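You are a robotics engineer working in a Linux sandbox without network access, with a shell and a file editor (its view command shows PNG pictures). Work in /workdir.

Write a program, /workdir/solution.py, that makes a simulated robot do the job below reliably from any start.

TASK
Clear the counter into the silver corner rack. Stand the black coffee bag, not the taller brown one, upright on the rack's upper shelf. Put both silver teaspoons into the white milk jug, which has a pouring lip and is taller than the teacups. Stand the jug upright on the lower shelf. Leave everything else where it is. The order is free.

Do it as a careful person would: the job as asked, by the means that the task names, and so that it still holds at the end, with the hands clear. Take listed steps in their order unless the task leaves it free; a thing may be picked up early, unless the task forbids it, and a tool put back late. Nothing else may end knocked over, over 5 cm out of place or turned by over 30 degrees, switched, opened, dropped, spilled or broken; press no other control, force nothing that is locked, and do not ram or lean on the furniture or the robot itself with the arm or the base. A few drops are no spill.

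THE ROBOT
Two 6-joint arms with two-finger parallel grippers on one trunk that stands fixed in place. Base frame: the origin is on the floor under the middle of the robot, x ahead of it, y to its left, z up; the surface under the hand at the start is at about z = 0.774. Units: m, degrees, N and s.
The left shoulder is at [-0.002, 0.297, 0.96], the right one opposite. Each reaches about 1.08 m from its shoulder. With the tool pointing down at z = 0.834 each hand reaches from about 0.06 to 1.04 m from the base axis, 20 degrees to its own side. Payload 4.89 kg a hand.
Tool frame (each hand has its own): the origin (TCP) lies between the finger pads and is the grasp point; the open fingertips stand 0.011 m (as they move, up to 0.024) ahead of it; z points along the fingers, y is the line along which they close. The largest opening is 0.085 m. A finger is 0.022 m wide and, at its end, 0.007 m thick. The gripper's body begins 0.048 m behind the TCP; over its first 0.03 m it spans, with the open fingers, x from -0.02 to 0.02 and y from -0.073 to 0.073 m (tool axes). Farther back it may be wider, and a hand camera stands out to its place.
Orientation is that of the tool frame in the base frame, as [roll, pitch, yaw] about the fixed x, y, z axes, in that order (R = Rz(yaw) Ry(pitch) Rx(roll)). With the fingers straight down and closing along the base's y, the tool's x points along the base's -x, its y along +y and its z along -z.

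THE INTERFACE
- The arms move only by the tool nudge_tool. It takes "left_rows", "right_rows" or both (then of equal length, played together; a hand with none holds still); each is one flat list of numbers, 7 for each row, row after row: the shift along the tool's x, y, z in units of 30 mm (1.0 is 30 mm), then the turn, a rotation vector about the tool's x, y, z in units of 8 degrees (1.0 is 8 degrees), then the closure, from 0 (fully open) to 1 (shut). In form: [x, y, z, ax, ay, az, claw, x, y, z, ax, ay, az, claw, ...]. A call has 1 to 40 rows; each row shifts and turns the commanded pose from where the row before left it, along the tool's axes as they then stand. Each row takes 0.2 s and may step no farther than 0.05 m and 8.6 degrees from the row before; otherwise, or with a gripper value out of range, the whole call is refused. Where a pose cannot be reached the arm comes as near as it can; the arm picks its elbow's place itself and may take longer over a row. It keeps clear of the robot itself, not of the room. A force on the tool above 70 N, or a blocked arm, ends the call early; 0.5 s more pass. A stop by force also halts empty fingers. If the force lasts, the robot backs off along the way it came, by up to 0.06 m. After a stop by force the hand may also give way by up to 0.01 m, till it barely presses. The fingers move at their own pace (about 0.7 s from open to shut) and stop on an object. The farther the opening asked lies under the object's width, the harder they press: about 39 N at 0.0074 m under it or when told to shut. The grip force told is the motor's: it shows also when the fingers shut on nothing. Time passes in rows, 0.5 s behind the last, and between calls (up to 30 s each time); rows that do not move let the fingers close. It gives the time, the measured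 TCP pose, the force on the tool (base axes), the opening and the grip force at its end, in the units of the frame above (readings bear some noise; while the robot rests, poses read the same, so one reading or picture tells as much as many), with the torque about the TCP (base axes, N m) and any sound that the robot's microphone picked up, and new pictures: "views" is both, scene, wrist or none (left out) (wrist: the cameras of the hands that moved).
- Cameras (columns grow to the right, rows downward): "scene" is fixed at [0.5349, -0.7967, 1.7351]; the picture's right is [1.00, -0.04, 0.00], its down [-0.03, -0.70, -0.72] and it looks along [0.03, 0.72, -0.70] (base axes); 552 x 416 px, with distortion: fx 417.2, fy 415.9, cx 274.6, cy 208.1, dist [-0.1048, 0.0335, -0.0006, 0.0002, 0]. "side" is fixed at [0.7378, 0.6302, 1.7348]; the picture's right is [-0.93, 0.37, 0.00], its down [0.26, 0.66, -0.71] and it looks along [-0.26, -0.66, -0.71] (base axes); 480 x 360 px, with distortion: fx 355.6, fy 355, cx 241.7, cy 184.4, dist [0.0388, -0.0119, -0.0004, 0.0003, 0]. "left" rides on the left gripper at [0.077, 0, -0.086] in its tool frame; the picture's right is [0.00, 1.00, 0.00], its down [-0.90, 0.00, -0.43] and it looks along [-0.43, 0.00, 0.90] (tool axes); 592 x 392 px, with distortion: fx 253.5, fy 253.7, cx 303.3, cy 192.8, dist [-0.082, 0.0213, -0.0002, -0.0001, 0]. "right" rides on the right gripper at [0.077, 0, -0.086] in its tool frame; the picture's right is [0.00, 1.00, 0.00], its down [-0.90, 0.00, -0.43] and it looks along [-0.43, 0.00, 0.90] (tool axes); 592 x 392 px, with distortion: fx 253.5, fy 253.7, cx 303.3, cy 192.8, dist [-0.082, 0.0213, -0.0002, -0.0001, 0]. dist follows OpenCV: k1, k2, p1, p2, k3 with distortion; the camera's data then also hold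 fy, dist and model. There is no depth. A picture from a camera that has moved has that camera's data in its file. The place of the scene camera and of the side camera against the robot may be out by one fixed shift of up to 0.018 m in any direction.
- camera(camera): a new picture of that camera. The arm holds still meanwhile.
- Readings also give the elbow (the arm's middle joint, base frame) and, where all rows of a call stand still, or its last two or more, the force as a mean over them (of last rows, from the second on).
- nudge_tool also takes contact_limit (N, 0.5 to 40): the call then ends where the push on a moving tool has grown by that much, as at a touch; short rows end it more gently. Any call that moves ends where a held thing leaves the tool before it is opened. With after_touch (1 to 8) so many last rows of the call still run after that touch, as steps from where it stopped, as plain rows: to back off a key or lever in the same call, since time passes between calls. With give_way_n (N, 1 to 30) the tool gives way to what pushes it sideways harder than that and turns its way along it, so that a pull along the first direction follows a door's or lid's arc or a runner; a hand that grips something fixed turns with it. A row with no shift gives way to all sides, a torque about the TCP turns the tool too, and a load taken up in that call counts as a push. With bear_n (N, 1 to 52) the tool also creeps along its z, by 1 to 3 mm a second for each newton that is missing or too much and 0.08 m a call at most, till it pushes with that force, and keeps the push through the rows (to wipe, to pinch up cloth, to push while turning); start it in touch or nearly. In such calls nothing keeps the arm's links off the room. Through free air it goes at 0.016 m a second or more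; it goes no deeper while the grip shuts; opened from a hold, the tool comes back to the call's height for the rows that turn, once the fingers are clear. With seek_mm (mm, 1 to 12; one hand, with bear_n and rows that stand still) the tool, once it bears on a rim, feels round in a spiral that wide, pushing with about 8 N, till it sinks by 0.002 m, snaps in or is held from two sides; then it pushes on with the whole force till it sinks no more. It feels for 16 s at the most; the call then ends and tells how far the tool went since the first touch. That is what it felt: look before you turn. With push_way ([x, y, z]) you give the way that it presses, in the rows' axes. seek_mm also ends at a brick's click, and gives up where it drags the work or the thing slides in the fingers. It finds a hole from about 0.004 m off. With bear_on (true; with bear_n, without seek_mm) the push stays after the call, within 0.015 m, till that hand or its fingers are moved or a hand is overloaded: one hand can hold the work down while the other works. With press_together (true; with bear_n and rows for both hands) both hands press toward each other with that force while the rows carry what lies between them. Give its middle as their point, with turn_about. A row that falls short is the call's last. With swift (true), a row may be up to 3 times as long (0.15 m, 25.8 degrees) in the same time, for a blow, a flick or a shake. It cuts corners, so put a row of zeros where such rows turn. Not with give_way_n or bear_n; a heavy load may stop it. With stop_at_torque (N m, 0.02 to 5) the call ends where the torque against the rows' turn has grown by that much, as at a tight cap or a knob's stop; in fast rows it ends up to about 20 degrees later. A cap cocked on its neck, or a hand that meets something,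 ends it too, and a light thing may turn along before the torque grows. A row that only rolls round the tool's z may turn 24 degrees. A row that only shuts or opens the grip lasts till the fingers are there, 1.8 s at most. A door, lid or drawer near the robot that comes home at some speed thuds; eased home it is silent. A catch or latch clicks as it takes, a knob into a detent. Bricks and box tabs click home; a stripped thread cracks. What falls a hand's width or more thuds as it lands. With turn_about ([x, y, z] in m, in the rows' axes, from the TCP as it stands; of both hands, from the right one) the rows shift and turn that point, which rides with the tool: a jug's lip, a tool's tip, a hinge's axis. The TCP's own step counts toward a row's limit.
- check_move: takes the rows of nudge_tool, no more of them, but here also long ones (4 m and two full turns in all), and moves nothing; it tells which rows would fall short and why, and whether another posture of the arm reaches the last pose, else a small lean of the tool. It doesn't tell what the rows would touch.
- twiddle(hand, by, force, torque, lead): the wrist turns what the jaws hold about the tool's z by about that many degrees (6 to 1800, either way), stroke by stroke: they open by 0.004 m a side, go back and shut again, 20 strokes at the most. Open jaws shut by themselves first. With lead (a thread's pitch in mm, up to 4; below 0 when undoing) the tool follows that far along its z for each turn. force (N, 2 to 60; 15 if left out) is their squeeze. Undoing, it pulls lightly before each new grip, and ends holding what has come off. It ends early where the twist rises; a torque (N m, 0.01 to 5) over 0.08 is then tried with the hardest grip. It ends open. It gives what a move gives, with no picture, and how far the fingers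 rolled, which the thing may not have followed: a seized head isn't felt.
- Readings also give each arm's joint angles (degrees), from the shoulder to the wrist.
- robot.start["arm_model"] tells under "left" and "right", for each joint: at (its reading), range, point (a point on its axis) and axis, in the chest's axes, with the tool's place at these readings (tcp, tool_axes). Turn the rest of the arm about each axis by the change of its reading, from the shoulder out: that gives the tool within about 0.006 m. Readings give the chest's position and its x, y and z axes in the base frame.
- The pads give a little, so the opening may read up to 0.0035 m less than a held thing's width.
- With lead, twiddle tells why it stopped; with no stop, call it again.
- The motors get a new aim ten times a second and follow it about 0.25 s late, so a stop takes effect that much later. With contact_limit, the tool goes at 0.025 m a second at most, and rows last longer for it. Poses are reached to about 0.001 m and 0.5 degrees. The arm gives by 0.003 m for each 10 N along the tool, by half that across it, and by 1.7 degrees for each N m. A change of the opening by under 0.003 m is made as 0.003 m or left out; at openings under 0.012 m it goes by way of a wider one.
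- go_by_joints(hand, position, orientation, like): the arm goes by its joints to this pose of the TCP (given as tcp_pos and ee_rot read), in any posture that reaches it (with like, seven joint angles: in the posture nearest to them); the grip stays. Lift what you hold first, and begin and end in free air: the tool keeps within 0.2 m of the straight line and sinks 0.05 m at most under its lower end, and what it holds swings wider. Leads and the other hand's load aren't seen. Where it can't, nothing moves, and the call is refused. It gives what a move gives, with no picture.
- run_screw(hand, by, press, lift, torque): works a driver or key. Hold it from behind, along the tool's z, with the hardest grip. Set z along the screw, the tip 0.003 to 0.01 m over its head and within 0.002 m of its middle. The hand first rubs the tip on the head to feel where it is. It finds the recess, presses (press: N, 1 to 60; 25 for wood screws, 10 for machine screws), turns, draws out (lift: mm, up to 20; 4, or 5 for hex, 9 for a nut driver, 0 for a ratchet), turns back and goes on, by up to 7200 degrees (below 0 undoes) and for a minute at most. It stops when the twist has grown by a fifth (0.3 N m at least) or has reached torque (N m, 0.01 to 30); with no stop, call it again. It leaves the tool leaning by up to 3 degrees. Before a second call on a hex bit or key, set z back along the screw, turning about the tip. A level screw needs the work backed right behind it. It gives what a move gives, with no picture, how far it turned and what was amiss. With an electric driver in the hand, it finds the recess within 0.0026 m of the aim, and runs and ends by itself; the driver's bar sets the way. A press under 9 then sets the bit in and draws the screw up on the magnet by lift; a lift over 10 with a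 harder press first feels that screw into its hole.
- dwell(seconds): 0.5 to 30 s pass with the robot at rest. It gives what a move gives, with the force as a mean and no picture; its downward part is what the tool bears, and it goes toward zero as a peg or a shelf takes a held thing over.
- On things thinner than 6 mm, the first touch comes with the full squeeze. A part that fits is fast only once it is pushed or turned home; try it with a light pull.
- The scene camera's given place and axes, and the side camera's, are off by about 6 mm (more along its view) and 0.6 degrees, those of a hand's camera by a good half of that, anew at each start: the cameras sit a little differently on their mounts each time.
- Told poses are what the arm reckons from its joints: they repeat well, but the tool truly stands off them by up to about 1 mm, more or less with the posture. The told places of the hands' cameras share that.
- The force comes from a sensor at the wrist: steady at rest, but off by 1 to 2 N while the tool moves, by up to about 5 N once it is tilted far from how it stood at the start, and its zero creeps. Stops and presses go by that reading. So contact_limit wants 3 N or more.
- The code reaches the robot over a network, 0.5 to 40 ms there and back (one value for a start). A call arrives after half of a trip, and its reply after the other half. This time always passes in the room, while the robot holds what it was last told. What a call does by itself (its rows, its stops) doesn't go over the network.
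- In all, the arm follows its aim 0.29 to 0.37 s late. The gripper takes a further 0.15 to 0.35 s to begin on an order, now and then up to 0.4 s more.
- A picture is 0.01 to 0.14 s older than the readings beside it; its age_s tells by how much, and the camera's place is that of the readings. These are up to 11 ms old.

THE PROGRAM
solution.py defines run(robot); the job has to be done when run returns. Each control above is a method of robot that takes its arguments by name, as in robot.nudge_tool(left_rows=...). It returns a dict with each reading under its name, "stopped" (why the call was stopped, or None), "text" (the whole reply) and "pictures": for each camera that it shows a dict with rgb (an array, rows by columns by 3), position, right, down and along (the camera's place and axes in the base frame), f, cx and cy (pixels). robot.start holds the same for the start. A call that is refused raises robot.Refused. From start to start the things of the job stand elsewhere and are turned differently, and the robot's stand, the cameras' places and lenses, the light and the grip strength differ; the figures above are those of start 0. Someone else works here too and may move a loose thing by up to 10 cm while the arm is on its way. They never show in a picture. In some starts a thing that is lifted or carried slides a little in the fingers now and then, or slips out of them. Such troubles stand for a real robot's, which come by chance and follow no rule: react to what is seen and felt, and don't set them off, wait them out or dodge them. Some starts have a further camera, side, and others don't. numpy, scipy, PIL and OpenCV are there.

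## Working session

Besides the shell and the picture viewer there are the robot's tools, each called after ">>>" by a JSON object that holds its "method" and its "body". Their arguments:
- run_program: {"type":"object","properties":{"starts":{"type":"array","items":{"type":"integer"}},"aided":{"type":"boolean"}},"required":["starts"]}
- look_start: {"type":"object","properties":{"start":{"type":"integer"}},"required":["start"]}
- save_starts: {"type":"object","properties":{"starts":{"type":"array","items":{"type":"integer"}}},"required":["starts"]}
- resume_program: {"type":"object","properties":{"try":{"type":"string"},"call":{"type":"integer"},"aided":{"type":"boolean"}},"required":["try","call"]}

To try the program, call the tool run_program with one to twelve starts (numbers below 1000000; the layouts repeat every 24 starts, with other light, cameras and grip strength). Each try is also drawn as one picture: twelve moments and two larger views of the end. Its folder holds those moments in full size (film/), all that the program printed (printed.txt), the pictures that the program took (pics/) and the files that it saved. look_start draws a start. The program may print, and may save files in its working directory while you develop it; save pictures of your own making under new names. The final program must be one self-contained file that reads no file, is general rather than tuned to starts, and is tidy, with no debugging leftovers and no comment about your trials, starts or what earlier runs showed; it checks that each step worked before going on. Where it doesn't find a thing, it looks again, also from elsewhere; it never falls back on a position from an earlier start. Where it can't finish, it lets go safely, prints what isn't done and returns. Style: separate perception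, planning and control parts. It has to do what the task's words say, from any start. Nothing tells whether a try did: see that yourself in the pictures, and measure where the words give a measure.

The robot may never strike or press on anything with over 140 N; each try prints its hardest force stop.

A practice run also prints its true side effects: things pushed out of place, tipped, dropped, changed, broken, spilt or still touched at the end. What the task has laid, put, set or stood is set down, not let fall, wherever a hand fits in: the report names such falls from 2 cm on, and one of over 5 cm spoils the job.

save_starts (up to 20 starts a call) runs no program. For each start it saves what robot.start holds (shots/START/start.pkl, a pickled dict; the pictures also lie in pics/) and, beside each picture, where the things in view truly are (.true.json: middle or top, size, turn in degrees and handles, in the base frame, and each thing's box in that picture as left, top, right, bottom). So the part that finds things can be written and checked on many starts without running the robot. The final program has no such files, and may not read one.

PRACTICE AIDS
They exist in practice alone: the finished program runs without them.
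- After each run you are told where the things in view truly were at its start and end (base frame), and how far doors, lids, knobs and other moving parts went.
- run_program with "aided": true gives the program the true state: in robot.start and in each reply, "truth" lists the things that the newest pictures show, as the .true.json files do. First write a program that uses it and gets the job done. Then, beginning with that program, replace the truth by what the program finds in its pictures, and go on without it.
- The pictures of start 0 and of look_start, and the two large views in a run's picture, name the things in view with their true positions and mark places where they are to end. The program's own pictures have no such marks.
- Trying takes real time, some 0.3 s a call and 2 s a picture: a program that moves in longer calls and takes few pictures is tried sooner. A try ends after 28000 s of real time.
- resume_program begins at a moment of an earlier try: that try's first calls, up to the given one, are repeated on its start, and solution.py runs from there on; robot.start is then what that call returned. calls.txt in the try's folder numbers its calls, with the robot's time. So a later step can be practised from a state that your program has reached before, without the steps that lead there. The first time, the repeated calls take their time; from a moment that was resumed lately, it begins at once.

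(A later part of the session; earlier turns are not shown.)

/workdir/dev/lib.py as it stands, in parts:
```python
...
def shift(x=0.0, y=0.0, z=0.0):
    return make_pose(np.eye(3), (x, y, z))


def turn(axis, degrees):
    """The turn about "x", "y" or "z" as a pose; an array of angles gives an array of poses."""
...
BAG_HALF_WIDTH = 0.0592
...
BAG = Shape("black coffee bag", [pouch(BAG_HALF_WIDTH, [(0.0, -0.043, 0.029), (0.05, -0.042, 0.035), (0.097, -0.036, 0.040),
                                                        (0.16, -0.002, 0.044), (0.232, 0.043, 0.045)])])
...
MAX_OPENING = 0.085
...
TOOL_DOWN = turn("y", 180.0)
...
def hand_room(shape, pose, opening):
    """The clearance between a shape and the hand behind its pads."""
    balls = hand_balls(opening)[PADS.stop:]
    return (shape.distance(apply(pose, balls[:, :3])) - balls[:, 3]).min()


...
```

```bash
cd /workdir && cat dev/parts/32_cameras.py dev/parts/36_room.py && cat dev/tracing.py dev/rp.py dev/tr.sh
```

```text
# =============================================================================
# Perception: the hand cameras' mounts and the rack
# =============================================================================

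# Straight stretches of the open gripper's outline as its own camera sees it (one half, tool frame).
GRIPPER_EDGES = np.array([
    [(11.0, -46.38, 7.61), (11.0, -41.57, 7.36)], [(5.12, -42.5, 10.6), (-8.8, -42.5, 10.07)],
    [(-10.08, -42.5, 8.07), (-10.3, -42.5, -23.07)], [(7.66, -55.61, -21.69), (7.56, -55.59, -2.05)],
    [(17.34, -28.03, -50.81), (17.47, -19.82, -60.4)], [(10.83, -13.39, -48.7), (10.62, -6.92, -48.67)],
    [(10.76, -5.45, -49.33), (10.78, -0.21, -50.7)], [(8.46, -18.95, -51.24), (8.72, -15.9, -50.11)],
    [(8.33, -22.72, -54.19), (8.53, -20.58, -52.32)], [(7.72, -64.61, -33.02), (8.13, -59.6, -31.52)],
    [(12.68, -71.34, -57.12), (12.74, -72.92, -44.03)], [(12.56, -68.83, -34.79), (13.22, -62.28, -35.79)],
    [(12.79, -55.67, -33.6), (12.59, -53.91, -29.71)]]) / 1000
MOUNT_SPREAD = np.array([0.003, 0.003, 0.003, 0.25, 0.25, 0.25])
ROUGH_COUNTER_HEIGHT = 0.774
FLOWER_RADIUS = 0.0145


def find_mount(pictures):
    """A hand camera's true pose in the tool frame, from pictures of its open gripper."""
    view = View(np.mean([picture["rgb"] for picture in pictures], axis=0), Lens.of(pictures[0]), HAND_CAMERA)
    stretches = np.vstack([GRIPPER_EDGES, GRIPPER_EDGES[:, ::-1] * (1, -1, 1)])
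    points = np.linspace(stretches[:, 0], stretches[:, 1], 8, axis=1)
    normals = unit(np.gradient(view.project(points), axis=1))[..., ::-1] * (1, -1)
    edges = Outline(points.reshape(-1, 3), normals.reshape(-1, 2))

    def seeming(values):
        return twist(values * MOUNT_SPREAD)

    offsets, few, slope = lattice(*[span(0.012, 0.0012)] * 3).reshape(-1, 1, 3), edges[::3], blur(view.slope, 1.5)
    rise = np.vstack([(sample(slope, view.project(few.points + some)) * few.normals).sum(-1) for some in np.array_split(offsets, 10)])
    values = np.r_[offsets[np.clip(rise, 0, 0.1).sum(1).argmax(), 0], 0, 0, 0] / MOUNT_SPREAD
    for reach in (5, 4, 3, 2, 2, 2):
        matrix, pull = edge_equations(view, seeming, values, edges, 1, reach)
        values = values + np.linalg.solve(matrix + 0.5 * np.eye(6), pull - 0.5 * values)
    return inv(seeming(values)) @ HAND_CAMERA


def flower_match(patch, step):
    """How much each place of a straightened patch looks like one of the rack's dark flowers."""
    radius = norm(lattice(*[span(0.023, step)] * 2), axis=-1)
    flower = blur(((radius > 0.003) & (radius < FLOWER_RADIUS)).astype(np.float32), 0.0025 / step)
    flower = (flower.mean() - flower) / flower.std() / flower.size
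    patch = blur(np.log(patch + 0.2), 0.002 / step)
    variance = cv2.blur(patch ** 2, flower.shape) - cv2.blur(patch, flower.shape) ** 2
    return cv2.filter2D(patch, -1, flower) / np.sqrt(np.maximum(variance, 0) + 0.02 ** 2)


def spot_rack(view):
    """The rack's most likely pose by the pattern of flowers in one view."""
    step = 0.004
    places = lattice(np.arange(0.2, 1.4, step), span(1.0, step), [ROUGH_COUNTER_HEIGHT + SHELF_HEIGHTS["lower"]])[:, :, 0]
    match = flower_match(sample(view.grey, view.project(places), 1.0), step) * view.sees(places)
    match = cv2.dilate(np.clip(match - 0.4, 0, 1), disc(1))
    border = 40
    padded, (rows, columns) = np.pad(match, border), match.shape
    best_score, best_pose = -1.0, None
    for yaw in range(0, 360, 3):
        cells = np.round(FLOWERS @ turn("z", yaw)[:2, :2].T / step).astype(int) + border
        votes = sum(padded[i:i + rows, j:j + columns] for i, j in cells)
        if votes.max() > best_score:
            x, y, _ = places.reshape(-1, 3)[votes.argmax()]
            best_score, best_pose = votes.max(), shift(x, y, ROUGH_COUNTER_HEIGHT) @ turn("z", yaw)
    return best_pose


def sight_flowers(view, rack, reach):
    """The lower shelf's flowers that show near where this rack pose puts them, and their pixels."""
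    step, points, pixels = 0.001, [], []
    around = lattice(*[span(reach + 0.023, step)] * 2, [0.0])[:, :, 0]
    near = norm(around, axis=-1) <= reach
    for flower in np.c_[FLOWERS, np.full(len(FLOWERS), SHELF_HEIGHTS["lower"])]:
        places = view.project(apply(rack, flower + around))
        match = flower_match(sample(view.grey, places, 1.0), step) * near
        if match.max() > 0.72 and sample(view.clear, places).min() > 0.99:
            points.append(flower)
            pixels.append(np.average(places.reshape(-1, 2), 0, np.clip(match - match.max() + 0.05, 0, 1).ravel()))
    return np.reshape(points, (-1, 3)), np.reshape(pixels, (-1, 2))


def fit_rack(views, rack, height_spread):
    """Refine the rack's pose; also gives how many flower sightings agree with it."""
    start, agreeing = rack, 0
    for reach in (0.02, 0.008):
        sightings = [(view, *sight_flowers(view, rack, reach)) for view in views]

        def moved(values):
            return start @ shift(*values[:3] / 1000) @ turn("z", values[3])

        def misses(values):
            pixels = [view.project(apply(moved(values), points)) - seen for view, points, seen in sightings]
            return np.r_[np.vstack(pixels).ravel(), values[2] / 1000 / height_spread]

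        fit = least_squares(misses, np.zeros(4), loss="soft_l1", f_scale=0.5)
        rack, agreeing = moved(fit.x), int((norm(fit.fun[:-1].reshape(-1, 2), axis=1) < 1.5).sum())
    return rack, agreeing


def find_rack(views):
    """The rack's pose, which also gives the counter's height, or None."""
    guesses = []
    for guess in map(spot_rack, views):
        if all(gap(guess, other)[0] > 0.015 for other in guesses):
            guesses.append(guess)
    rack, agreeing = max((fit_rack(views, guess, 0.02) for guess in guesses), key=lambda fit: fit[1])
    return rack if agreeing >= 10 else None


# =============================================================================
# Perception: the room
# =============================================================================

@dataclass
class Inventory:
    """The things that have been found."""
    rack: Thing = None
    brown_bag: Thing = None
    bag: Thing = None
    jug: Thing = None
    spoons: list = field(default_factory=list)

    @property
    def things(self):
        return [thing for thing in (self.rack, self.brown_bag, self.bag, self.jug, *self.spoons) if thing]

    @property
    def complete(self):
        return len(self.things) == 6


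def whole_counter(height):
    return search_area(np.array([0.7, 0.0, height]), (0.52, 0.85))


def past(views, things, margin=3):
    """The views without all that the things cover."""
    return [view.behind([part for thing in things for part in thing.parts], margin) for view in views]


def take_inventory(views):
    found = Inventory()
    rack = find_rack(views)
    if rack is None:
        return found
    found.rack, area = Thing(RACK, rack), whole_counter(rack[2, 3])

    def best(shape, fits):
        return Thing(shape, fits[0].pose) if fits else None

    found.bag = best(BAG, find_bags(past(views, found.things), area))
    found.brown_bag = best(BROWN_BAG, find_bags(past(views, found.things), area, BROWN_BAG))
    if found.bag:
        others = [thing for thing in found.things if thing is not found.bag]
        found.bag.pose = track_bag(unhidden(views, others, found.bag.middle), found.bag.pose).pose
    found.jug = best(JUG, find_jugs(past(views, found.things), area))
    found.spoons = [Thing(SPOON, fit.pose) for fit in find_spoons(past(views, found.things), area)[:2]]
    return found


def find_wall(views, rack):
    """The wall behind the rack, by the shadow along its foot: a pose whose x axis points into it."""
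    depths = np.arange(RACK_CORNER[0], 0.35, 0.002)
    lines = apply(rack, lattice(depths, span(1.0, 0.01), [0.0])[:, :, 0])
    shade = ndimage.gaussian_filter1d(average(views, [view.texture for view in views], lines)[..., 0].mean(1), 5.0)
    climb = 0.009   # the shadow climbs the wall, which makes it seem farther off
    return rack @ shift(max(depths[0], depths[shade.argmin()] - climb) if shade.min() < -0.08 else depths[0])


def map_clutter(views, found):
    """The distance field of whatever else stands on the counter, and the spots with bare counter all round.

    A thing's height is where the edges of all views come to lie on one another.
    """
    step = 0.005
    cells, heights = lattice(np.arange(0.2, 1.25, step), span(0.85, step), [found.rack.pose[2, 3]])[:, :, 0], np.arange(0, 0.13, step)
    agreement = np.zeros(cells.shape[:2] + heights.shape, np.float32)
    for level, height in enumerate(heights):
        total = count = 0
        for view in views:
            pixels = view.project(cells + height * UP)
            clear, slope = cv2.erode(sample(view.clear, pixels), disc(1)), gradient(sample(view.grey, pixels), 0.5)
            total, count = total + slope * (clear / np.hypot(norm(slope, axis=2), 0.03))[..., None], count + clear
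        agreement[:, :, level] = norm(total, axis=2) / (count + 1.5)
    edges = (agreement > 0.62) & (agreement >= ndimage.maximum_filter(agreement, (1, 1, 11)))
    edges &= agreement > 0.93 * ndimage.maximum_filter(agreement, (5, 5, 21))
    footprint = average(views, (1 - view.plain for view in views), cells + step * UP) > 0.7
    edges = large_patches(edges, 8) & (footprint & among_things(found, cells, (0.03, 0.5)))[..., None]
    filled = np.logical_or.accumulate(edges[..., ::-1], axis=2)[..., ::-1]
    filled[..., :2] = filled[..., 2:3]
    bare = (ndimage.distance_transform_edt(~footprint) * step > 0.09) & among_things(found, cells, (-0.02, 0.05))
    return DistanceField(filled, cells[0, 0], step), cells[::3, ::3][bare[::3, ::3]]


def among_things(found, points, margins):
    """Which points lie within the stretch of counter that the things stand on, across it and along it."""
    local = inv(found.rack.pose)
    spots = apply(local, [thing.pose[:3, 3] for thing in found.things if thing is not found.brown_bag])[:, :2]
    points = apply(local, points)[..., :2]
    return ((points > spots.min(0) - margins) & (points < spots.max(0) + margins + RACK_CORNER)).all(-1)


BALL = np.vstack([ring(1.08 * math.cos(angle), 1.08 * math.sin(angle), 8) for angle in np.radians([-65, -22, 22, 65])])


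@dataclass
class Shot:
    """A hand camera's picture, with the tool's pose and the robot's parts that may show in it."""
    hand: str
    picture: dict
    tool: np.ndarray
    robot_parts: list


class Eyes:
    """The two hand cameras."""

    def __init__(self, robot, arms):
        self.robot, self.arms = robot, arms
        self.mounts = dict.fromkeys(arms, HAND_CAMERA)

    def shoot(self, arm):
        parts = [apply(arm.pose, part) for part in hand_parts(arm.opening)]
        for other in self.arms.values():
            centres, radii = other.balls
            shown = LINKS if other is arm else slice(None)
            parts += [centre + radius * BALL for centre, radius in zip(centres[shown], radii[shown])]
        return Shot(arm.hand, self.robot.camera(camera=arm.hand)["pictures"][arm.hand], arm.pose, parts)

    def calibrate(self, shots):
        """Find how the cameras sit, from shots with the grippers open."""
        for hand in {shot.hand for shot in shots}:
            self.mounts[hand] = find_mount([shot.picture for shot in shots if shot.hand == hand])

    def view(self, shot):
        return View(shot.picture["rgb"], Lens.of(shot.picture), shot.tool @ self.mounts[shot.hand]).behind(shot.robot_parts, 4)

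    def look(self, arm):
        return self.view(self.shoot(arm))



# ---- dev tracing (never in the final program)
import pickle, time, traceback, sys
np.set_printoptions(precision=3, suppress=True, linewidth=220)
_LOG=[]; _T=open('trace.txt','w',buffering=1); _S=dict(truth=None,time=0,t0=time.time(),stack=[])
def _say(*a): print(f"{_S['time']:.0f}s/{time.time()-_S['t0']:.0f}",*a,file=_T)
def _true_pose(t):
    if 'size' not in t:
        c=np.array(t['corners']); k=max(range(4),key=lambda k:(norm((c[k]-c[k-1])[:2])>.108)*10+c[k,2]+c[k-1,2])
        return shift(*t['centre'])@turn('z',bearing((c[k]+c[k-1])/2-c.mean(0))-90)@shift(z=-.116)
    P=shift(*t['centre'])@turn('z',t['yaw'])@shift(z=-t['size'][2]/2)
    return P@shift(-.018) if t['name']=='milk jug' else P
def _versus(shape,pose):
    c=[t for t in _S['truth'] or [] if t['name']==shape.name.replace('black ','') and t.get('size',[0]*3)[2]<.25]
    if not c: return ''
    m=apply(pose,(.018,0,.05) if 'jug' in shape.name else shape.middle); t=min(c,key=lambda t:norm(t['centre']-m))
    return f"true-seen {np.round((t['centre']-m)@pose[:3,:3]*1000)} yaw {wrap(bearing(_true_pose(t)[:3,0])-bearing(pose[:3,0])):.0f} tilt {t.get('tilt')}/{tilt(pose):.0f}"+(f" top {t['top_z']-pose[2,3]:.3f}" if 'top_z' in t else '')
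class _Robot:
    def __init__(s,r): s.r=r
    def __getattr__(s,n):
        f=getattr(s.r,n)
        if n not in('camera','nudge_tool','dwell'): return f
        def g(**k):
            r=f(**k); _S['time']=r.get('time',_S['time'])
            if n=='camera':
                _S['truth']=(_S['truth'] or [] if _S.get('last')=='camera' else [])+(r.get('truth') or [])
            _S['last']=n
            if n=='nudge_tool' and r['stopped']:
                h='left' if 'left_rows' in k else 'right'; _say('     stop',r['stopped'][:90],r[h+'_ft_force'],r[h+'_opening'])
            snd=[l for l in r['text'].split('\n') if 'sound' in l or 'heard' in l]
            if snd: _say('     SOUND',snd)
            return r
        return g
def _wrap(owner,name,after):
    f=owner[name] if isinstance(owner,dict) else owner.__dict__[name]
    def g(*a,**k):
        _S['stack'].append(name)
        try: r=f(*a,**k)
        finally: _S['stack'].pop()
        try: after(r,*a)
        except Exception: _say('trace error',traceback.format_exc())
        return r
    if isinstance(owner,dict): owner[name]=g
    else: setattr(owner,name,g)
def _shot(r,eyes,arm):
    _LOG.append(dict(tag='/'.join(_S['stack']),what=_S.get('what'),cam=arm.hand,pic=r.picture,truth=_S['truth'],arms={h:(a.pose,a.joints,a.opening) for h,a in eyes.arms.items()},
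        expect=_S['h'].thing.pose if 'h' in _S else None,things=[(t.shape.name,t.pose) for t in _S['h'].place.scene.things] if 'h' in _S else None))
_wrap(Eyes,'shoot',_shot)
_G=globals()
for _n,_sh in(('track_bag',BAG),('track_jug',JUG),('track_spoon',SPOON)):
    _wrap(_G,_n,lambda f,v,p,_n=_n,_sh=_sh:_say(f'   #{len(_LOG)-1} {_n} {f.match:.2f}/{f.seen:.1f} moved {gap(p,f.pose)[0]*1e3:.0f}',_versus(_sh,f.pose)))
for _n,_sh in(('find_bags',BAG),('find_jugs',JUG),('find_spoons',SPOON)):
    _wrap(_G,_n,lambda F,*a,_n=_n,_sh=_sh:_say(f'   #{len(_LOG)-1} {_n}',[f'{f.match:.2f}/{f.seen:.1f} {f.pose[:3,3]} {bearing(f.pose[:3,0]):.0f}' for f in F]))
_wrap(_G,'find_handle',lambda f,*a:_say(f'   #{len(_LOG)-1} handle {f.match:.2f}/{f.seen:.1f}',_versus(SPOON,f.pose)))
_wrap(_G,'fit_held',lambda f,v,sh,tool,hold,*a:_say(f'   #{len(_LOG)-1} held {f.match:.2f}/{f.seen:.1f}',np.round(untwist(inv(tool)@f.pose@hold)*([1000]*3+[1]*3)),_versus(sh,f.pose)))
_wrap(_G,'plan_transfer',lambda t,*a:_say('  plan',t.hand,round(t.cost,1),'' if t.grip is None else a[1].poses[t.grip][:3,2].round(2)))
_wrap(_G,'plan_delivery',lambda d,*a:_say('  delivery',d and (d[0].poses[0][:3,3],round(bearing(d[0].poses[0][:3,0])),len(d[1]))))
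_wrap(_G,'find_wall',lambda w,v,rack:_say('rack',rack[:3,3],round(bearing(rack[:3,0]),1),'wall',round((inv(rack)@w)[0,3],3)))
_wrap(BagHandling,'secure',lambda r,h:_say(f'     grip {h.arm.squeeze} {h.arm.opening*1e3:.0f} Fz',h.arm.reading[h.arm.hand+'_ft_force'][2]))
_wrap(Workplace,'post',lambda a,*_:a or _say('  NO POST'))
for _c,_n in[(Workplace,'explore'),(Workplace,'survey')]+[(c,n) for c in(Handling,BagHandling,JugHandling,SpoonHandling) for n in('take','relocate','look_ahead','inspect','confirm_jug','shut') if n in c.__dict__]: _wrap(_c,_n,lambda *a:None)
for _c in(Handling,SpoonHandling): _wrap(_c,'set_down',lambda r,h,pose,way:_say(f'   down dz {(h.arm.pose-pose@h.hold)[2,3]*1e3:.1f} open {h.arm.opening}'))
_hrun=Handling.run
def _run_h(h):
    _S['h']=h; _S['what']=h.thing.shape.name; _say('==',h.thing.shape.name); return _hrun(h)
Handling.run=_run_h
_tinit=Trouble.__init__
def _ti(s,*a): _say('  TROUBLE',str(a[0])[:100],'in','/'.join(_S['stack'])); _tinit(s,*a)
Trouble.__init__=_ti
_run=run
def run(robot):
    try: _run(_Robot(robot)); _say('end')
    except Exception: print(traceback.format_exc()); _say(traceback.format_exc())
    finally:
        for e in _LOG: e['pic']=dict(e['pic'],rgb=cv2.imencode('.png',np.asarray(e['pic']['rgb']))[1])
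        pickle.dump(_LOG,open('log.pkl','wb'))
"""replay helpers: workplace(run) rebuilds the Workplace from a run's log on a kinematic stand-in robot"""
import os,sys,time,resource
from dv import *
import lib
class Fake:
    class Refused(Exception): pass
    def __init__(s,n):
        s.start,s.th=load(n if n<40 else n%24); s.r=dict(s.start); s.r['stopped']=None
        s.K={h:Kinematics(h,s.start['arm_model'][h],shift(*s.start['chest position'])) for h in HANDS}
        s.T={h:make_pose(Rotation.from_euler('xyz',s.start[h+'_ee_rot'],degrees=True).as_matrix(),s.start[h+'_tcp_pos']) for h in HANDS}
    def put(s,h,T,o):
        s.T[h]=T; s.r[h+'_tcp_pos']=T[:3,3].tolist(); s.r[h+'_ee_rot']=Rotation.from_matrix(T[:3,:3]).as_euler('xyz',degrees=True)
        s.r[h+'_joint angles']=np.insert(s.K[h].inverse(T),2,0); s.r[h+'_opening']=o
    def dwell(s,**k): return dict(s.r)
    def nudge_tool(s,**k):
        for h in HANDS:
            for r in np.reshape(k.get(h+'_rows',[]),(-1,7)):
                assert norm(r[:3])*.03<=.05 and norm(r[3:6])*8<=8.6,r
                s.T[h]=s.T[h]@twist(np.r_[r[:3]*.03,r[3:6]*8])
            if h+'_rows' in k: s.put(h,s.T[h],.085*(1-r[6]))
        return dict(s.r)
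def goto(W,e):
    for h,(P,q,o) in e['arms'].items(): W.robot.put(h,P,o); W.robot.r[h+'_joint angles']=np.insert(q,2,0)
    for a in W.arms.values(): a.reading=dict(W.robot.r); a.asked_opening=a.opening
def shot(W,i):
    e=W.log[i]; goto(W,e); W.robot.camera=lambda camera:dict(pictures={camera:e['pic']}); return W.eyes.shoot(W.arms[e['cam']])
def view(W,i): return W.eyes.view(shot(W,i))
def workplace(run,cache=True):
    R=Fake(int(run.split('start')[1])); W=Workplace(R); W.robot=R; W.log=log(run); f=f'/workdir/runs/{run}/wp.pkl'
    if cache and os.path.exists(f):
        W.eyes.mounts,P,cl,W.scene.spots,W.scene.wall=pickle.load(open(f,'rb'))
        T=[p is not None and Thing(s,p) or None for s,p in zip((RACK,BROWN_BAG,BAG,JUG,SPOON,SPOON),P)]
        W.found=Inventory(*T[:4],T[4:]); W.scene.things=W.found.things; W.scene.counter=P[0][2,3]
        W.scene.clutter=DistanceField(np.unpackbits(cl[0],count=np.prod(cl[1])).reshape(cl[1])>0,*cl[2:]); return W
    S=[shot(W,i) for i,e in enumerate(W.log) if e['tag']=='survey']; W.eyes.calibrate(S); cache or mem('calib')
    V=[W.eyes.view(s) for s in S]; cache or mem('views'); F=W.found=take_inventory(V); cache or mem('inv'); V=past(V,F.things,7)
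    W.scene=Scene(F.rack.pose[2,3],find_wall(V,F.rack.pose),F.things,*map_clutter(V,F)); c=W.scene.clutter; cache or mem('clutter')
    pickle.dump((W.eyes.mounts,[t and t.pose for t in (F.rack,F.brown_bag,F.bag,F.jug,*F.spoons)],(np.packbits(c.values<=0),c.values.shape,c.origin,c.step),W.scene.spots,W.scene.wall),open(f,'wb'))
    return W
def true_workplace(n):
    R=Fake(n); W=Workplace(R); W.robot=R; W.scene,T=true_scene(R.th); W.found=Inventory(T['rack'],T['brown'],T.get('bag'),T.get('jug'),T['spoons'])
    for h,a in W.arms.items(): R.put(h,a.kinematics.forward(a.home),.085)
    for a in W.arms.values(): a.reading=dict(R.r)
    return W
def survey_views(run,n=12):
    W=workplace(run); return W,[view(W,i) for i,e in enumerate(W.log[:n]) if e['tag'] in('survey','start') and e['cam'] in HANDS],true_workplace(int(run.split('start')[1]))
exec(open('/workdir/dev/tracing.py').read().split("def _say")[1].split('\n',1)[1].split('class _Robot')[0]); _S={}
SH={'corner rack':RACK,'brown coffee bag':BROWN_BAG,'black coffee bag':BAG,'milk jug':JUG,'teaspoon':SPOON}
def seen(W,*ids):
    """views as Handling.views gives them, and the expected pose"""
    e=W.log[ids[-1]]; _S['truth']=e['truth']; th=Thing(SH[e['what']],e['expect'])
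    return unhidden([view(W,i) for i in ids],[Thing(SH[n],p) for n,p in e['things'] if not np.allclose(p,th.pose)],th.middle),th.pose
versus=_versus
#!/bin/bash
# tr.sh run start... : compact trace (section filter in $S: regex of the '==' line)
r=$(printf %03d $1); shift
for s in "$@"; do echo "--- $s"; awk -v S="${S:-.}" '/ == /{p=($0~S)} p' /workdir/runs/${r}_start$s/trace.txt | sed -E 's/^([0-9]+)s\/[0-9]+ +/\1 /; s/true-seen //; s/open //; s/stopped in row //; s/\((left|right) hand\): //; s/the force on the tool changed by as much as was asked; the ?c?/touch/; s/; the commanded pose is now the( measured o?)?//; s/array//; s/  +/ /g; s/\. / /g; s/\.\]/]/; s/\[ /[/g; s/ tilt (0|None)\/0//; s/track_//' | uniq | awk '/weigh/{printf "w%s@%s ", $3,substr($5,3); next} {print}' | grep -Ev "${X:-^$}" | cut -c1-${W:-300}; done
```

```bash
cd /workdir && cat dev/parts/10_geometry.py dev/parts/25_robot.py dev/t31.py
```

```text
"""Clear the counter into the corner rack.

The black coffee bag is stood on the upper shelf, both teaspoons go into the
milk jug, and the jug is stood on the lower shelf.

Parts: geometry, shapes, perception, planning, control, and the job itself.
Lengths are in metres and angles in degrees; a pose is a 4 x 4 matrix.
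"""
import contextlib
import copy
import itertools
import math
from dataclasses import dataclass, field, replace
from functools import cached_property

import cv2
import numpy as np
from scipy import ndimage
from scipy.optimize import least_squares
from scipy.spatial import ConvexHull, KDTree
from scipy.spatial.transform import Rotation

# =============================================================================
# Geometry
# =============================================================================

HANDS = ("left", "right")
UP = np.array([0.0, 0.0, 1.0])
inv = np.linalg.inv
norm = np.linalg.norm


def make_pose(axes, position):
    pose = np.eye(4)
    pose[:3, :3], pose[:3, 3] = axes, position
    return pose


def shift(x=0.0, y=0.0, z=0.0):
    return make_pose(np.eye(3), (x, y, z))


def turn(axis, degrees):
    """The turn about "x", "y" or "z" as a pose; an array of angles gives an array of poses."""
    angle = np.radians(degrees)
    i, j = {"x": (1, 2), "y": (2, 0), "z": (0, 1)}[axis]
    pose = np.zeros(np.shape(angle) + (4, 4)) + np.eye(4)
    pose[..., i, i] = pose[..., j, j] = np.cos(angle)
    pose[..., j, i] = np.sin(angle)
    pose[..., i, j] = -np.sin(angle)
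    return pose


def twist(vector):
    """The pose given by a shift and a rotation vector."""
    return make_pose(cv2.Rodrigues(np.radians(vector[3:]))[0], vector[:3])


def untwist(pose):
    return np.r_[pose[:3, 3], Rotation.from_matrix(pose[:3, :3]).as_rotvec(degrees=True)]


def apply(pose, points):
    """Points of a pose's frame in the outer frame; an array of poses gives an array of point sets."""
    offset = pose[:3, 3] if pose.ndim == 2 else pose[..., None, :3, 3]
    return np.asarray(points) @ np.swapaxes(pose[..., :3, :3], -1, -2) + offset


def unit(vectors):
    return vectors / np.maximum(norm(vectors, axis=-1, keepdims=True), 1e-12)


def wrap(degrees):
    return (degrees + 180.0) % 360.0 - 180.0


def bearing(vector):
    return math.degrees(math.atan2(vector[1], vector[0]))


def tilt(pose):
    """The angle between a pose's z axis and the vertical."""
    return math.degrees(math.acos(np.clip(pose[2, 2], -1.0, 1.0)))


def gap(a, b):
    """The distance and the angle between two poses."""
    step = untwist(inv(a) @ b)
    return norm(step[:3]), norm(step[3:])


def glide(a, b, step=0.01, angle=3.0):
    """Poses along the straight way from a to b, both included."""
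    way = untwist(inv(a) @ b)
    count = max(1, math.ceil(max(norm(way[:3]) / step, norm(way[3:]) / angle)))
    return np.array([a @ twist(way * part) for part in np.linspace(0.0, 1.0, count + 1)])


def glide_through(poses, step=0.01, angle=3.0):
    legs = [glide(a, b, step, angle)[1:] for a, b in zip(poses, poses[1:])]
    return np.concatenate([[poses[0]], *legs])


def lattice(*axes):
    """All combinations of the values on the axes, as an array of points."""
    return np.stack(np.meshgrid(*axes, indexing="ij"), axis=-1)


def span(reach, step):
    """Values from -reach to reach, with zero among them."""
    count = round(reach / step)
    return np.arange(-count, count + 1) * step


class DistanceField:
    """The distance to the filled cells of a grid."""

    def __init__(self, filled, origin, step):
        self.origin, self.step = np.asarray(origin), step
        self.last = np.array(filled.shape) - 1
        levels = np.arange(filled.shape[2], dtype=np.float32)
        sideways = np.dstack([cv2.distanceTransform(np.uint8(~layer), cv2.DIST_L2, 5) for layer in np.moveaxis(filled, 2, 0)])
        self.values = np.dstack([np.hypot(sideways, levels - level).min(2) for level in levels])
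        self.values[filled] = 1 - ndimage.distance_transform_cdt(filled)[filled]
        self.values *= step

    def __call__(self, points):
        cell = (points - self.origin) / self.step
        inside = np.clip(cell, 0, self.last)
        beyond = cell - inside
        index = (inside + 0.5).astype(np.intp)
        return (self.values[index[..., 0], index[..., 1], index[..., 2]]
                + 0.7 * self.step * np.sqrt(np.einsum("...i,...i", beyond, beyond)))


# =============================================================================
# The robot's geometry
# =============================================================================

MAX_OPENING = 0.085
FINGER_HALF_WIDTH = 0.011
TOOL_DOWN = turn("y", 180.0)
HAND_CAMERA = shift(0.077, 0.0, -0.086) @ turn("y", -25.5) @ turn("z", 90.0)


def fingertip(opening):
    """How far the fingertips stand ahead of the TCP."""
    return math.sqrt(0.0571 ** 2 - (opening / 2 - 0.0055) ** 2) - 0.0328


def linkage(opening):
    """The (y, z) places of one finger's pivots: at the palm, at the pad, at the outer knuckle and at the crank."""
    half, tip = opening / 2, fingertip(opening)
    crank = math.radians(33.5) - math.asin((half - 0.0055) / 0.0571)
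    return np.array([(0.0132, -0.0775), (half + 0.008, tip - 0.044), (half + 0.026, tip - 0.050),
                     (0.0306 + 0.0317 * math.cos(crank), -0.0835 + 0.0317 * math.sin(crank))])


def hand_parts(opening):
    """The front of the gripper as convex parts in the tool frame."""
    half, tip = opening / 2, fingertip(opening)
    finger = [box((-0.011, 0.011), (half, half + 0.007), (tip - 0.038, tip)),
              box((-0.008, 0.008), (half, half + 0.014), (tip - 0.045, tip - 0.008)),
              np.vstack([box((-0.018, 0.018), (y - 0.005, y + 0.005), (z - 0.005, z + 0.005)) for y, z in linkage(opening)])]
    palm = np.vstack([box((-0.012, 0.012), (-0.02, 0.02), [-0.048]), box((-0.02, 0.02), (-0.04, 0.04), [-0.075])])
    return finger + [part * (1, -1, 1) for part in finger] + [palm]


def hand_balls(opening):
    """The gripper and its camera as balls (x, y, z, radius) in the tool frame; the pads' come first."""
    half, tip = opening / 2, fingertip(opening)
    palm, pad, knuckle, crank = linkage(opening)
    finger = [(x, half + 0.0035, tip - back, 0.004) for x in (-0.0075, 0.0075) for back in (0.0035, 0.013, 0.026)]
    finger += [(0.0, half + 0.0075, tip - 0.019, 0.007)]
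    finger += [(x, y, z, 0.009) for x in (-0.01, 0.01) for y, z in (pad, (palm + pad) / 2, knuckle, (knuckle + crank) / 2, crank)]
    finger += [(0.0, 0.008, -0.068, 0.02), (0.0, 0.025, -0.088, 0.022), (-0.047, 0.012, -0.089, 0.013), (-0.047, 0.012, -0.109, 0.013)]
    balls = [(x, side * y, z, radius) for x, y, z, radius in finger for side in (1, -1)]
    balls += [(*point, 0.012) for point in ring(0.029, -0.108, 8)]
    balls += [(0.0, 0.0, z, 0.042) for z in (-0.13, -0.16, -0.19)]
    return np.array(balls + [(0.082, 0.0, -0.097, 0.02), (0.055, 0.0, -0.112, 0.01)])


# Which of an arm's balls cover what.
PADS, HAND_BODY, CAMERA, WRIST, LINKS = slice(0, 14), slice(38, 55), slice(53, 55), slice(57, 60), slice(63, None)


class Kinematics:
    """One arm's closed-form kinematics, elbow up and wrist unflipped. The left arm mirrors the right."""

    def __init__(self, hand, model, chest):
        self.mirror = np.diag([1.0, 1.0 if hand == "right" else -1.0, 1.0, 1.0])
        base, shoulder, _, elbow, wrist1, wrist2, wrist3 = np.array(model["point"])
        across, outward = np.array(model["axis"])[[1, 5]]
        self.base = chest @ shift(*base) @ self.mirror
        self.upper = norm(np.cross(elbow - shoulder, across))
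        self.fore = norm(np.cross(wrist1 - elbow, across))
        self.aside = abs((wrist2 - base) @ across)
        self.link = abs((wrist3 - wrist2) @ outward)
        self.tool = norm(np.cross(np.array(model["tcp"]) - wrist2, outward))
        self.limits = np.delete(np.array(model["range"]), 2, axis=0) + (4.0, -4.0)
        self.limits[2:4, 0] = (12.0, 25.0)
        self.limits[4] = (18.0, 143.0)

    def frames(self, joints):
        q = np.moveaxis(np.asarray(joints, float), -1, 0)
        upper = self.base @ turn("z", q[0]) @ turn("y", q[1])
        fore = upper @ shift(z=self.upper) @ turn("y", q[2])
        wrist = fore @ shift(z=self.fore) @ turn("y", -q[3])
        tool = wrist @ shift(self.link, self.aside) @ turn("x", 90 - q[4]) @ TOOL_DOWN @ turn("z", q[5])
        return upper, fore, wrist, tool @ shift(z=self.tool) @ self.mirror

    def forward(self, joints):
        return self.frames(joints)[-1]

    def inverse(self, poses):
        """Joint angles for an array of tool poses; NaN where a pose is out of reach."""
        local = inv(self.base) @ poses @ self.mirror @ shift(z=-self.tool)
        x, y, z = np.moveaxis(local[..., :3, 3], -1, 0)
        with np.errstate(invalid="ignore"):
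            radial = np.sqrt(x * x + y * y - self.aside ** 2)
            pan = np.degrees(np.arctan2(y, x) - np.arctan2(self.aside, radial))
            local = turn("z", -pan) @ local
            swing = np.degrees(np.arccos(local[..., 1, 2]))
            pitch = np.arctan2(-local[..., 0, 2], -local[..., 2, 2])
            radial, z = radial - self.link * np.cos(pitch), z + self.link * np.sin(pitch)
            bend = np.arccos((radial ** 2 + z ** 2 - self.upper ** 2 - self.fore ** 2) / (2 * self.upper * self.fore))
        lean = np.arctan2(radial, z) - np.arctan2(self.fore * np.sin(bend), self.upper + self.fore * np.cos(bend))
        lean, bend, pitch = np.degrees([lean, bend, pitch])
        rest = np.swapaxes(turn("y", pitch) @ turn("x", 90 - swing) @ TOOL_DOWN, -1, -2) @ local
        roll = np.degrees(np.arctan2(rest[..., 1, 0], rest[..., 0, 0]))
        joints = np.stack([pan, lean, bend, wrap(lean + bend - pitch - 100) + 100, swing, roll], axis=-1)
        allowed = ((joints >= self.limits[:, 0]) & (joints <= self.limits[:, 1])).all(-1, keepdims=True)
        return np.where(allowed, joints, np.nan)

    def strain(self, joints):
        """A cost that grows as joints near their limits."""
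        room = np.minimum(joints - self.limits[:, 0], self.limits[:, 1] - joints)
        return np.maximum(3 / np.maximum(room - 3, 0.01) - 0.18, 0).sum(-1)

    def balls(self, joints, opening):
        """Centres and radii of the balls that cover the hand and, with a margin, the arm."""
        upper, fore, wrist, tool = self.frames(joints)
        links = [(tool, hand_balls(opening)),
                 (tool, [(0, 0, z - self.tool, 0.055) for z in (0.01, -0.035)]),
                 (wrist, [(0, y, 0, 0.058) for y in (-0.01, 0.04, 0.085)]),
                 (wrist, [(x, self.aside, 0, 0.055) for x in (-0.035, 0.005, 0.05)]),
                 (fore, [(0, 0.007, z, 0.06) for z in np.linspace(0.05, self.fore - 0.05, 6)]),
                 (fore, [(0, y, 0, 0.075) for y in (0.01, 0.08, 0.15)]),
                 (upper, [(0, 0.138, z, 0.07) for z in np.linspace(0.2, self.upper - 0.07, 3)])]
        centres = np.concatenate([apply(frame, np.array(balls)[:, :3]) for frame, balls in links], axis=-2)
        return centres, np.concatenate([np.array(balls)[:, 3] for _, balls in links])

from rp import *
G=bag_grips(); print(len(G.poses))
def desc(p): return (int(np.sign(p[0,3])),round(np.degrees(np.arccos(-p[2,2]))),'up' if p[2,0]>0 else 'dn')
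print(sorted({desc(p) for p in G.poses if p[0,3]>0}))
for n in range(24):
    W=true_workplace(n)
    h=BagHandling(W,W.found.bag); sp={k:h.space(a) for k,a in W.arms.items()}; L=inv(W.found.rack.pose)@h.thing.pose; goal=h.goal(); out=[]
    t=plan_transfer(sp,G,on_counter(h.thing.pose),goal)
    print(n,L[:2,3].round(2),round(bearing(L[:3,0])),t.hand and t.hand[0],round(t.cost,1),t.hand and desc(t.grip.poses[0]),'take',[round(taking(s,G,on_counter(h.thing.pose)).min(),1).item() for s in sp.values()])
```

```bash
cd /workdir/dev && export OMP_NUM_THREADS=1 && cat ed.py && cat > t40.py <<'E'
from rp import *
for z in(.088,.094,.1):
  for slant in (42,47,52,58,65,72):
    print(z,slant,[(d,round(hand_room(BAG,shift(BAG_HALF_WIDTH-d/1000,.004,z)@turn('x',-3)@turn('y',slant)@TOOL_DOWN,MAX_OPENING)*1000)) for d in(24,28,32,36,40,44)])
E
python t40.py; cat x4.py | head -70; cat br.sh
```

```text
def sub(f,a,b,c=1):
    p=f if '/' in f else '/workdir/dev/parts/'+f
    s=open(p).read(); assert a in s,(f,a); open(p,'w').write(s.replace(a,b,c))
def between(f,a,b,new):
    """replace from the start of a up to (not including) b; b=None: to the end"""
    p=f if '/' in f else '/workdir/dev/parts/'+f
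    s=open(p).read(); i=s.index(a); j=len(s) if b is None else s.index(b,i+len(a)); open(p,'w').write(s[:i]+new+s[j:])
0.088 42 [(24, -2), (28, -7), (32, -11), (36, -11), (40, -13), (44, -18)]
0.088 47 [(24, -1), (28, -2), (32, -7), (36, -11), (40, -14), (44, -14)]
0.088 52 [(24, -2), (28, -2), (32, -2), (36, -7), (40, -11), (44, -14)]
0.088 58 [(24, 2), (28, 0), (32, -2), (36, -4), (40, -7), (44, -11)]
0.088 65 [(24, 4), (28, 3), (32, 0), (36, 0), (40, -2), (44, -7)]
0.088 72 [(24, 5), (28, 2), (32, -1), (36, -1), (40, -1), (44, -2)]
0.094 42 [(24, -2), (28, -7), (32, -11), (36, -11), (40, -13), (44, -18)]
0.094 47 [(24, 1), (28, -2), (32, -7), (36, -11), (40, -14), (44, -14)]
0.094 52 [(24, 1), (28, 0), (32, -2), (36, -7), (40, -11), (44, -14)]
0.094 58 [(24, 4), (28, 3), (32, 0), (36, -2), (40, -7), (44, -11)]
0.094 65 [(24, 4), (28, 3), (32, 2), (36, 1), (40, -2), (44, -7)]
0.094 72 [(24, 4), (28, 3), (32, 1), (36, 1), (40, 1), (44, -2)]
0.1 42 [(24, -2), (28, -7), (32, -11), (36, -11), (40, -13), (44, -18)]
0.1 47 [(24, 1), (28, -2), (32, -7), (36, -11), (40, -14), (44, -14)]
0.1 52 [(24, 4), (28, 1), (32, -2), (36, -7), (40, -11), (44, -14)]
0.1 58 [(24, 6), (28, 5), (32, 1), (36, -2), (40, -7), (44, -11)]
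0.1 65 [(24, 4), (28, 3), (32, 3), (36, 1), (40, -2), (44, -7)]
0.1 72 [(24, 4), (28, 4), (32, 2), (36, 1), (40, 1), (44, -2)]

KEYS={(0.8, -0.383): 0, (0.856, -0.315): 1, (0.833, -0.299): 2, (0.822, -0.268): 3, (0.876, -0.265): 4, (0.816, -0.322): 5, (0.842, -0.362): 6, (0.804, -0.376): 7, (0.906, -0.371): 8, (0.935, -0.26): 9}
LOC=[(58,.033,.10,28)]*3+[(58,.033,.10,40)]*3+[(58,.033,.10,48)]*2+[(58,.040,.088,46)]*2
def _run(robot):
    W=Workplace(robot); th=robot.start['truth']; a,w=W.arms['right'],W.arms['left']
    def bag(th): return [t for t in th if t['name']=='coffee bag' and t.get('size',[0]*3)[2]<.25][0]
    t=bag(th); P=_true_pose(t); z0=P[2,3]; key=KEYS[min(KEYS,key=lambda k:norm(np.subtract(k,t['centre'][:2])))]; slant,d,z,o=LOC[key]; rng=np.random.default_rng(key)
    r=[t for t in th if 'lower' in t['name']][0]; rack=shift(*r['top'])@shift(z=-.0135)@turn('z',r['yaw']+90)
    B=Thing(BAG,P); W.scene=Scene(z0,rack@shift(.143),[Thing(RACK,rack),B]); W.park(a,w); _say('== loc',slant,d,z,o)
    def look(): robot.camera(camera='right'); return np.array(bag(_S['truth'])['centre'])
    side=-np.sign(P[0,0])
    def grip(slump):
        return shift(side*(.0592-d+rng.uniform(-.003,.003)),.004+slump*.28,z+rng.uniform(-.003,.003))@turn('x',-3)@turn('y',side*slant)@TOOL_DOWN@turn('z',90+90*side)
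    G=G0=P@grip(0); W.travel(a,a.kinematics.inverse(shift(z=.02)@G@shift(z=-.08))); a.move(shift(z=.02)@G@shift(z=-.02),G)
    def stuck(H):
        c=look(); a.move(shift(z=.018)@H); u=look()[2]-c[2]; a.move(H); return round(u*1e3)
    for k in range(6):
        c0=look(); a.set_opening(o/1000); a.rest(); f=[a.squeeze]; out=[]
        try:
            H=shift(z=.06)@G; a.move(H); out.append(look()-c0-.06*UP); a.rest(); f.append(a.squeeze)
            for j in range(2):
                A=shift(-.1,0,.06)@H; A[:3,:3]=(turn('z',12)@H)[:3,:3]; a.follow([glide(H,A),glide(A,H)],STEADY); robot.dwell(seconds=5)
            out.append(look()-c0-.06*UP); a.rest(); f.append(a.squeeze)
        except Trouble: pass
        H=shift(*(G0-G)[:2,3],-.003)@G
        with contextlib.suppress(Trouble): a.move(H)
        a.set_opening(.085); u=stuck(H); _say('R',f,*[np.round(v@P[:3,:3]*1e3).astype(int) for v in out],'HOOK' if u>6 else '',u)
        if u>6:
            for name in('shut','pitch','yaw','fwd'):
              with contextlib.suppress(Trouble):
                D=shift(z=-.02)@H
                if name=='shut': a.set_opening(0); a.rest(); a.set_opening(.085)
                if name=='pitch': a.move(D,D@turn('y',18),D@turn('y',-18),H,guard=25)
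                if name=='yaw': a.move(D,D@turn('x',20),D@turn('x',-20),H,guard=25)
                if name=='fwd': a.move(D@shift(z=.025),shift(z=-.04)@H@shift(z=-.04),H,guard=25)
                u=stuck(H); _say('R   ',name,u)
                if u<=6: break
            else: return
        c=look()
        if c[2]<z0+.105: _say('R fell'); return
        Q=_true_pose(bag(_S['truth'])); yaw=(wrap(bearing(Q[:3,0])-bearing(P[:3,0]))+90)%180-90
        G=shift(*c[:2],z0)@turn('z',bearing(P[:3,0])+yaw)@shift(y=-.014)@grip(.022); a.move(G)
for d in /workdir/runs/0$1_*; do echo -n "${d##*start} "; grep -hE '== loc| R |Error' $d/trace.txt | cut -d' ' -f3- | sed -E 's/,//g; s/ +/ /g; s/\[ /[/g' | tr '\n' ';'; echo; done
```

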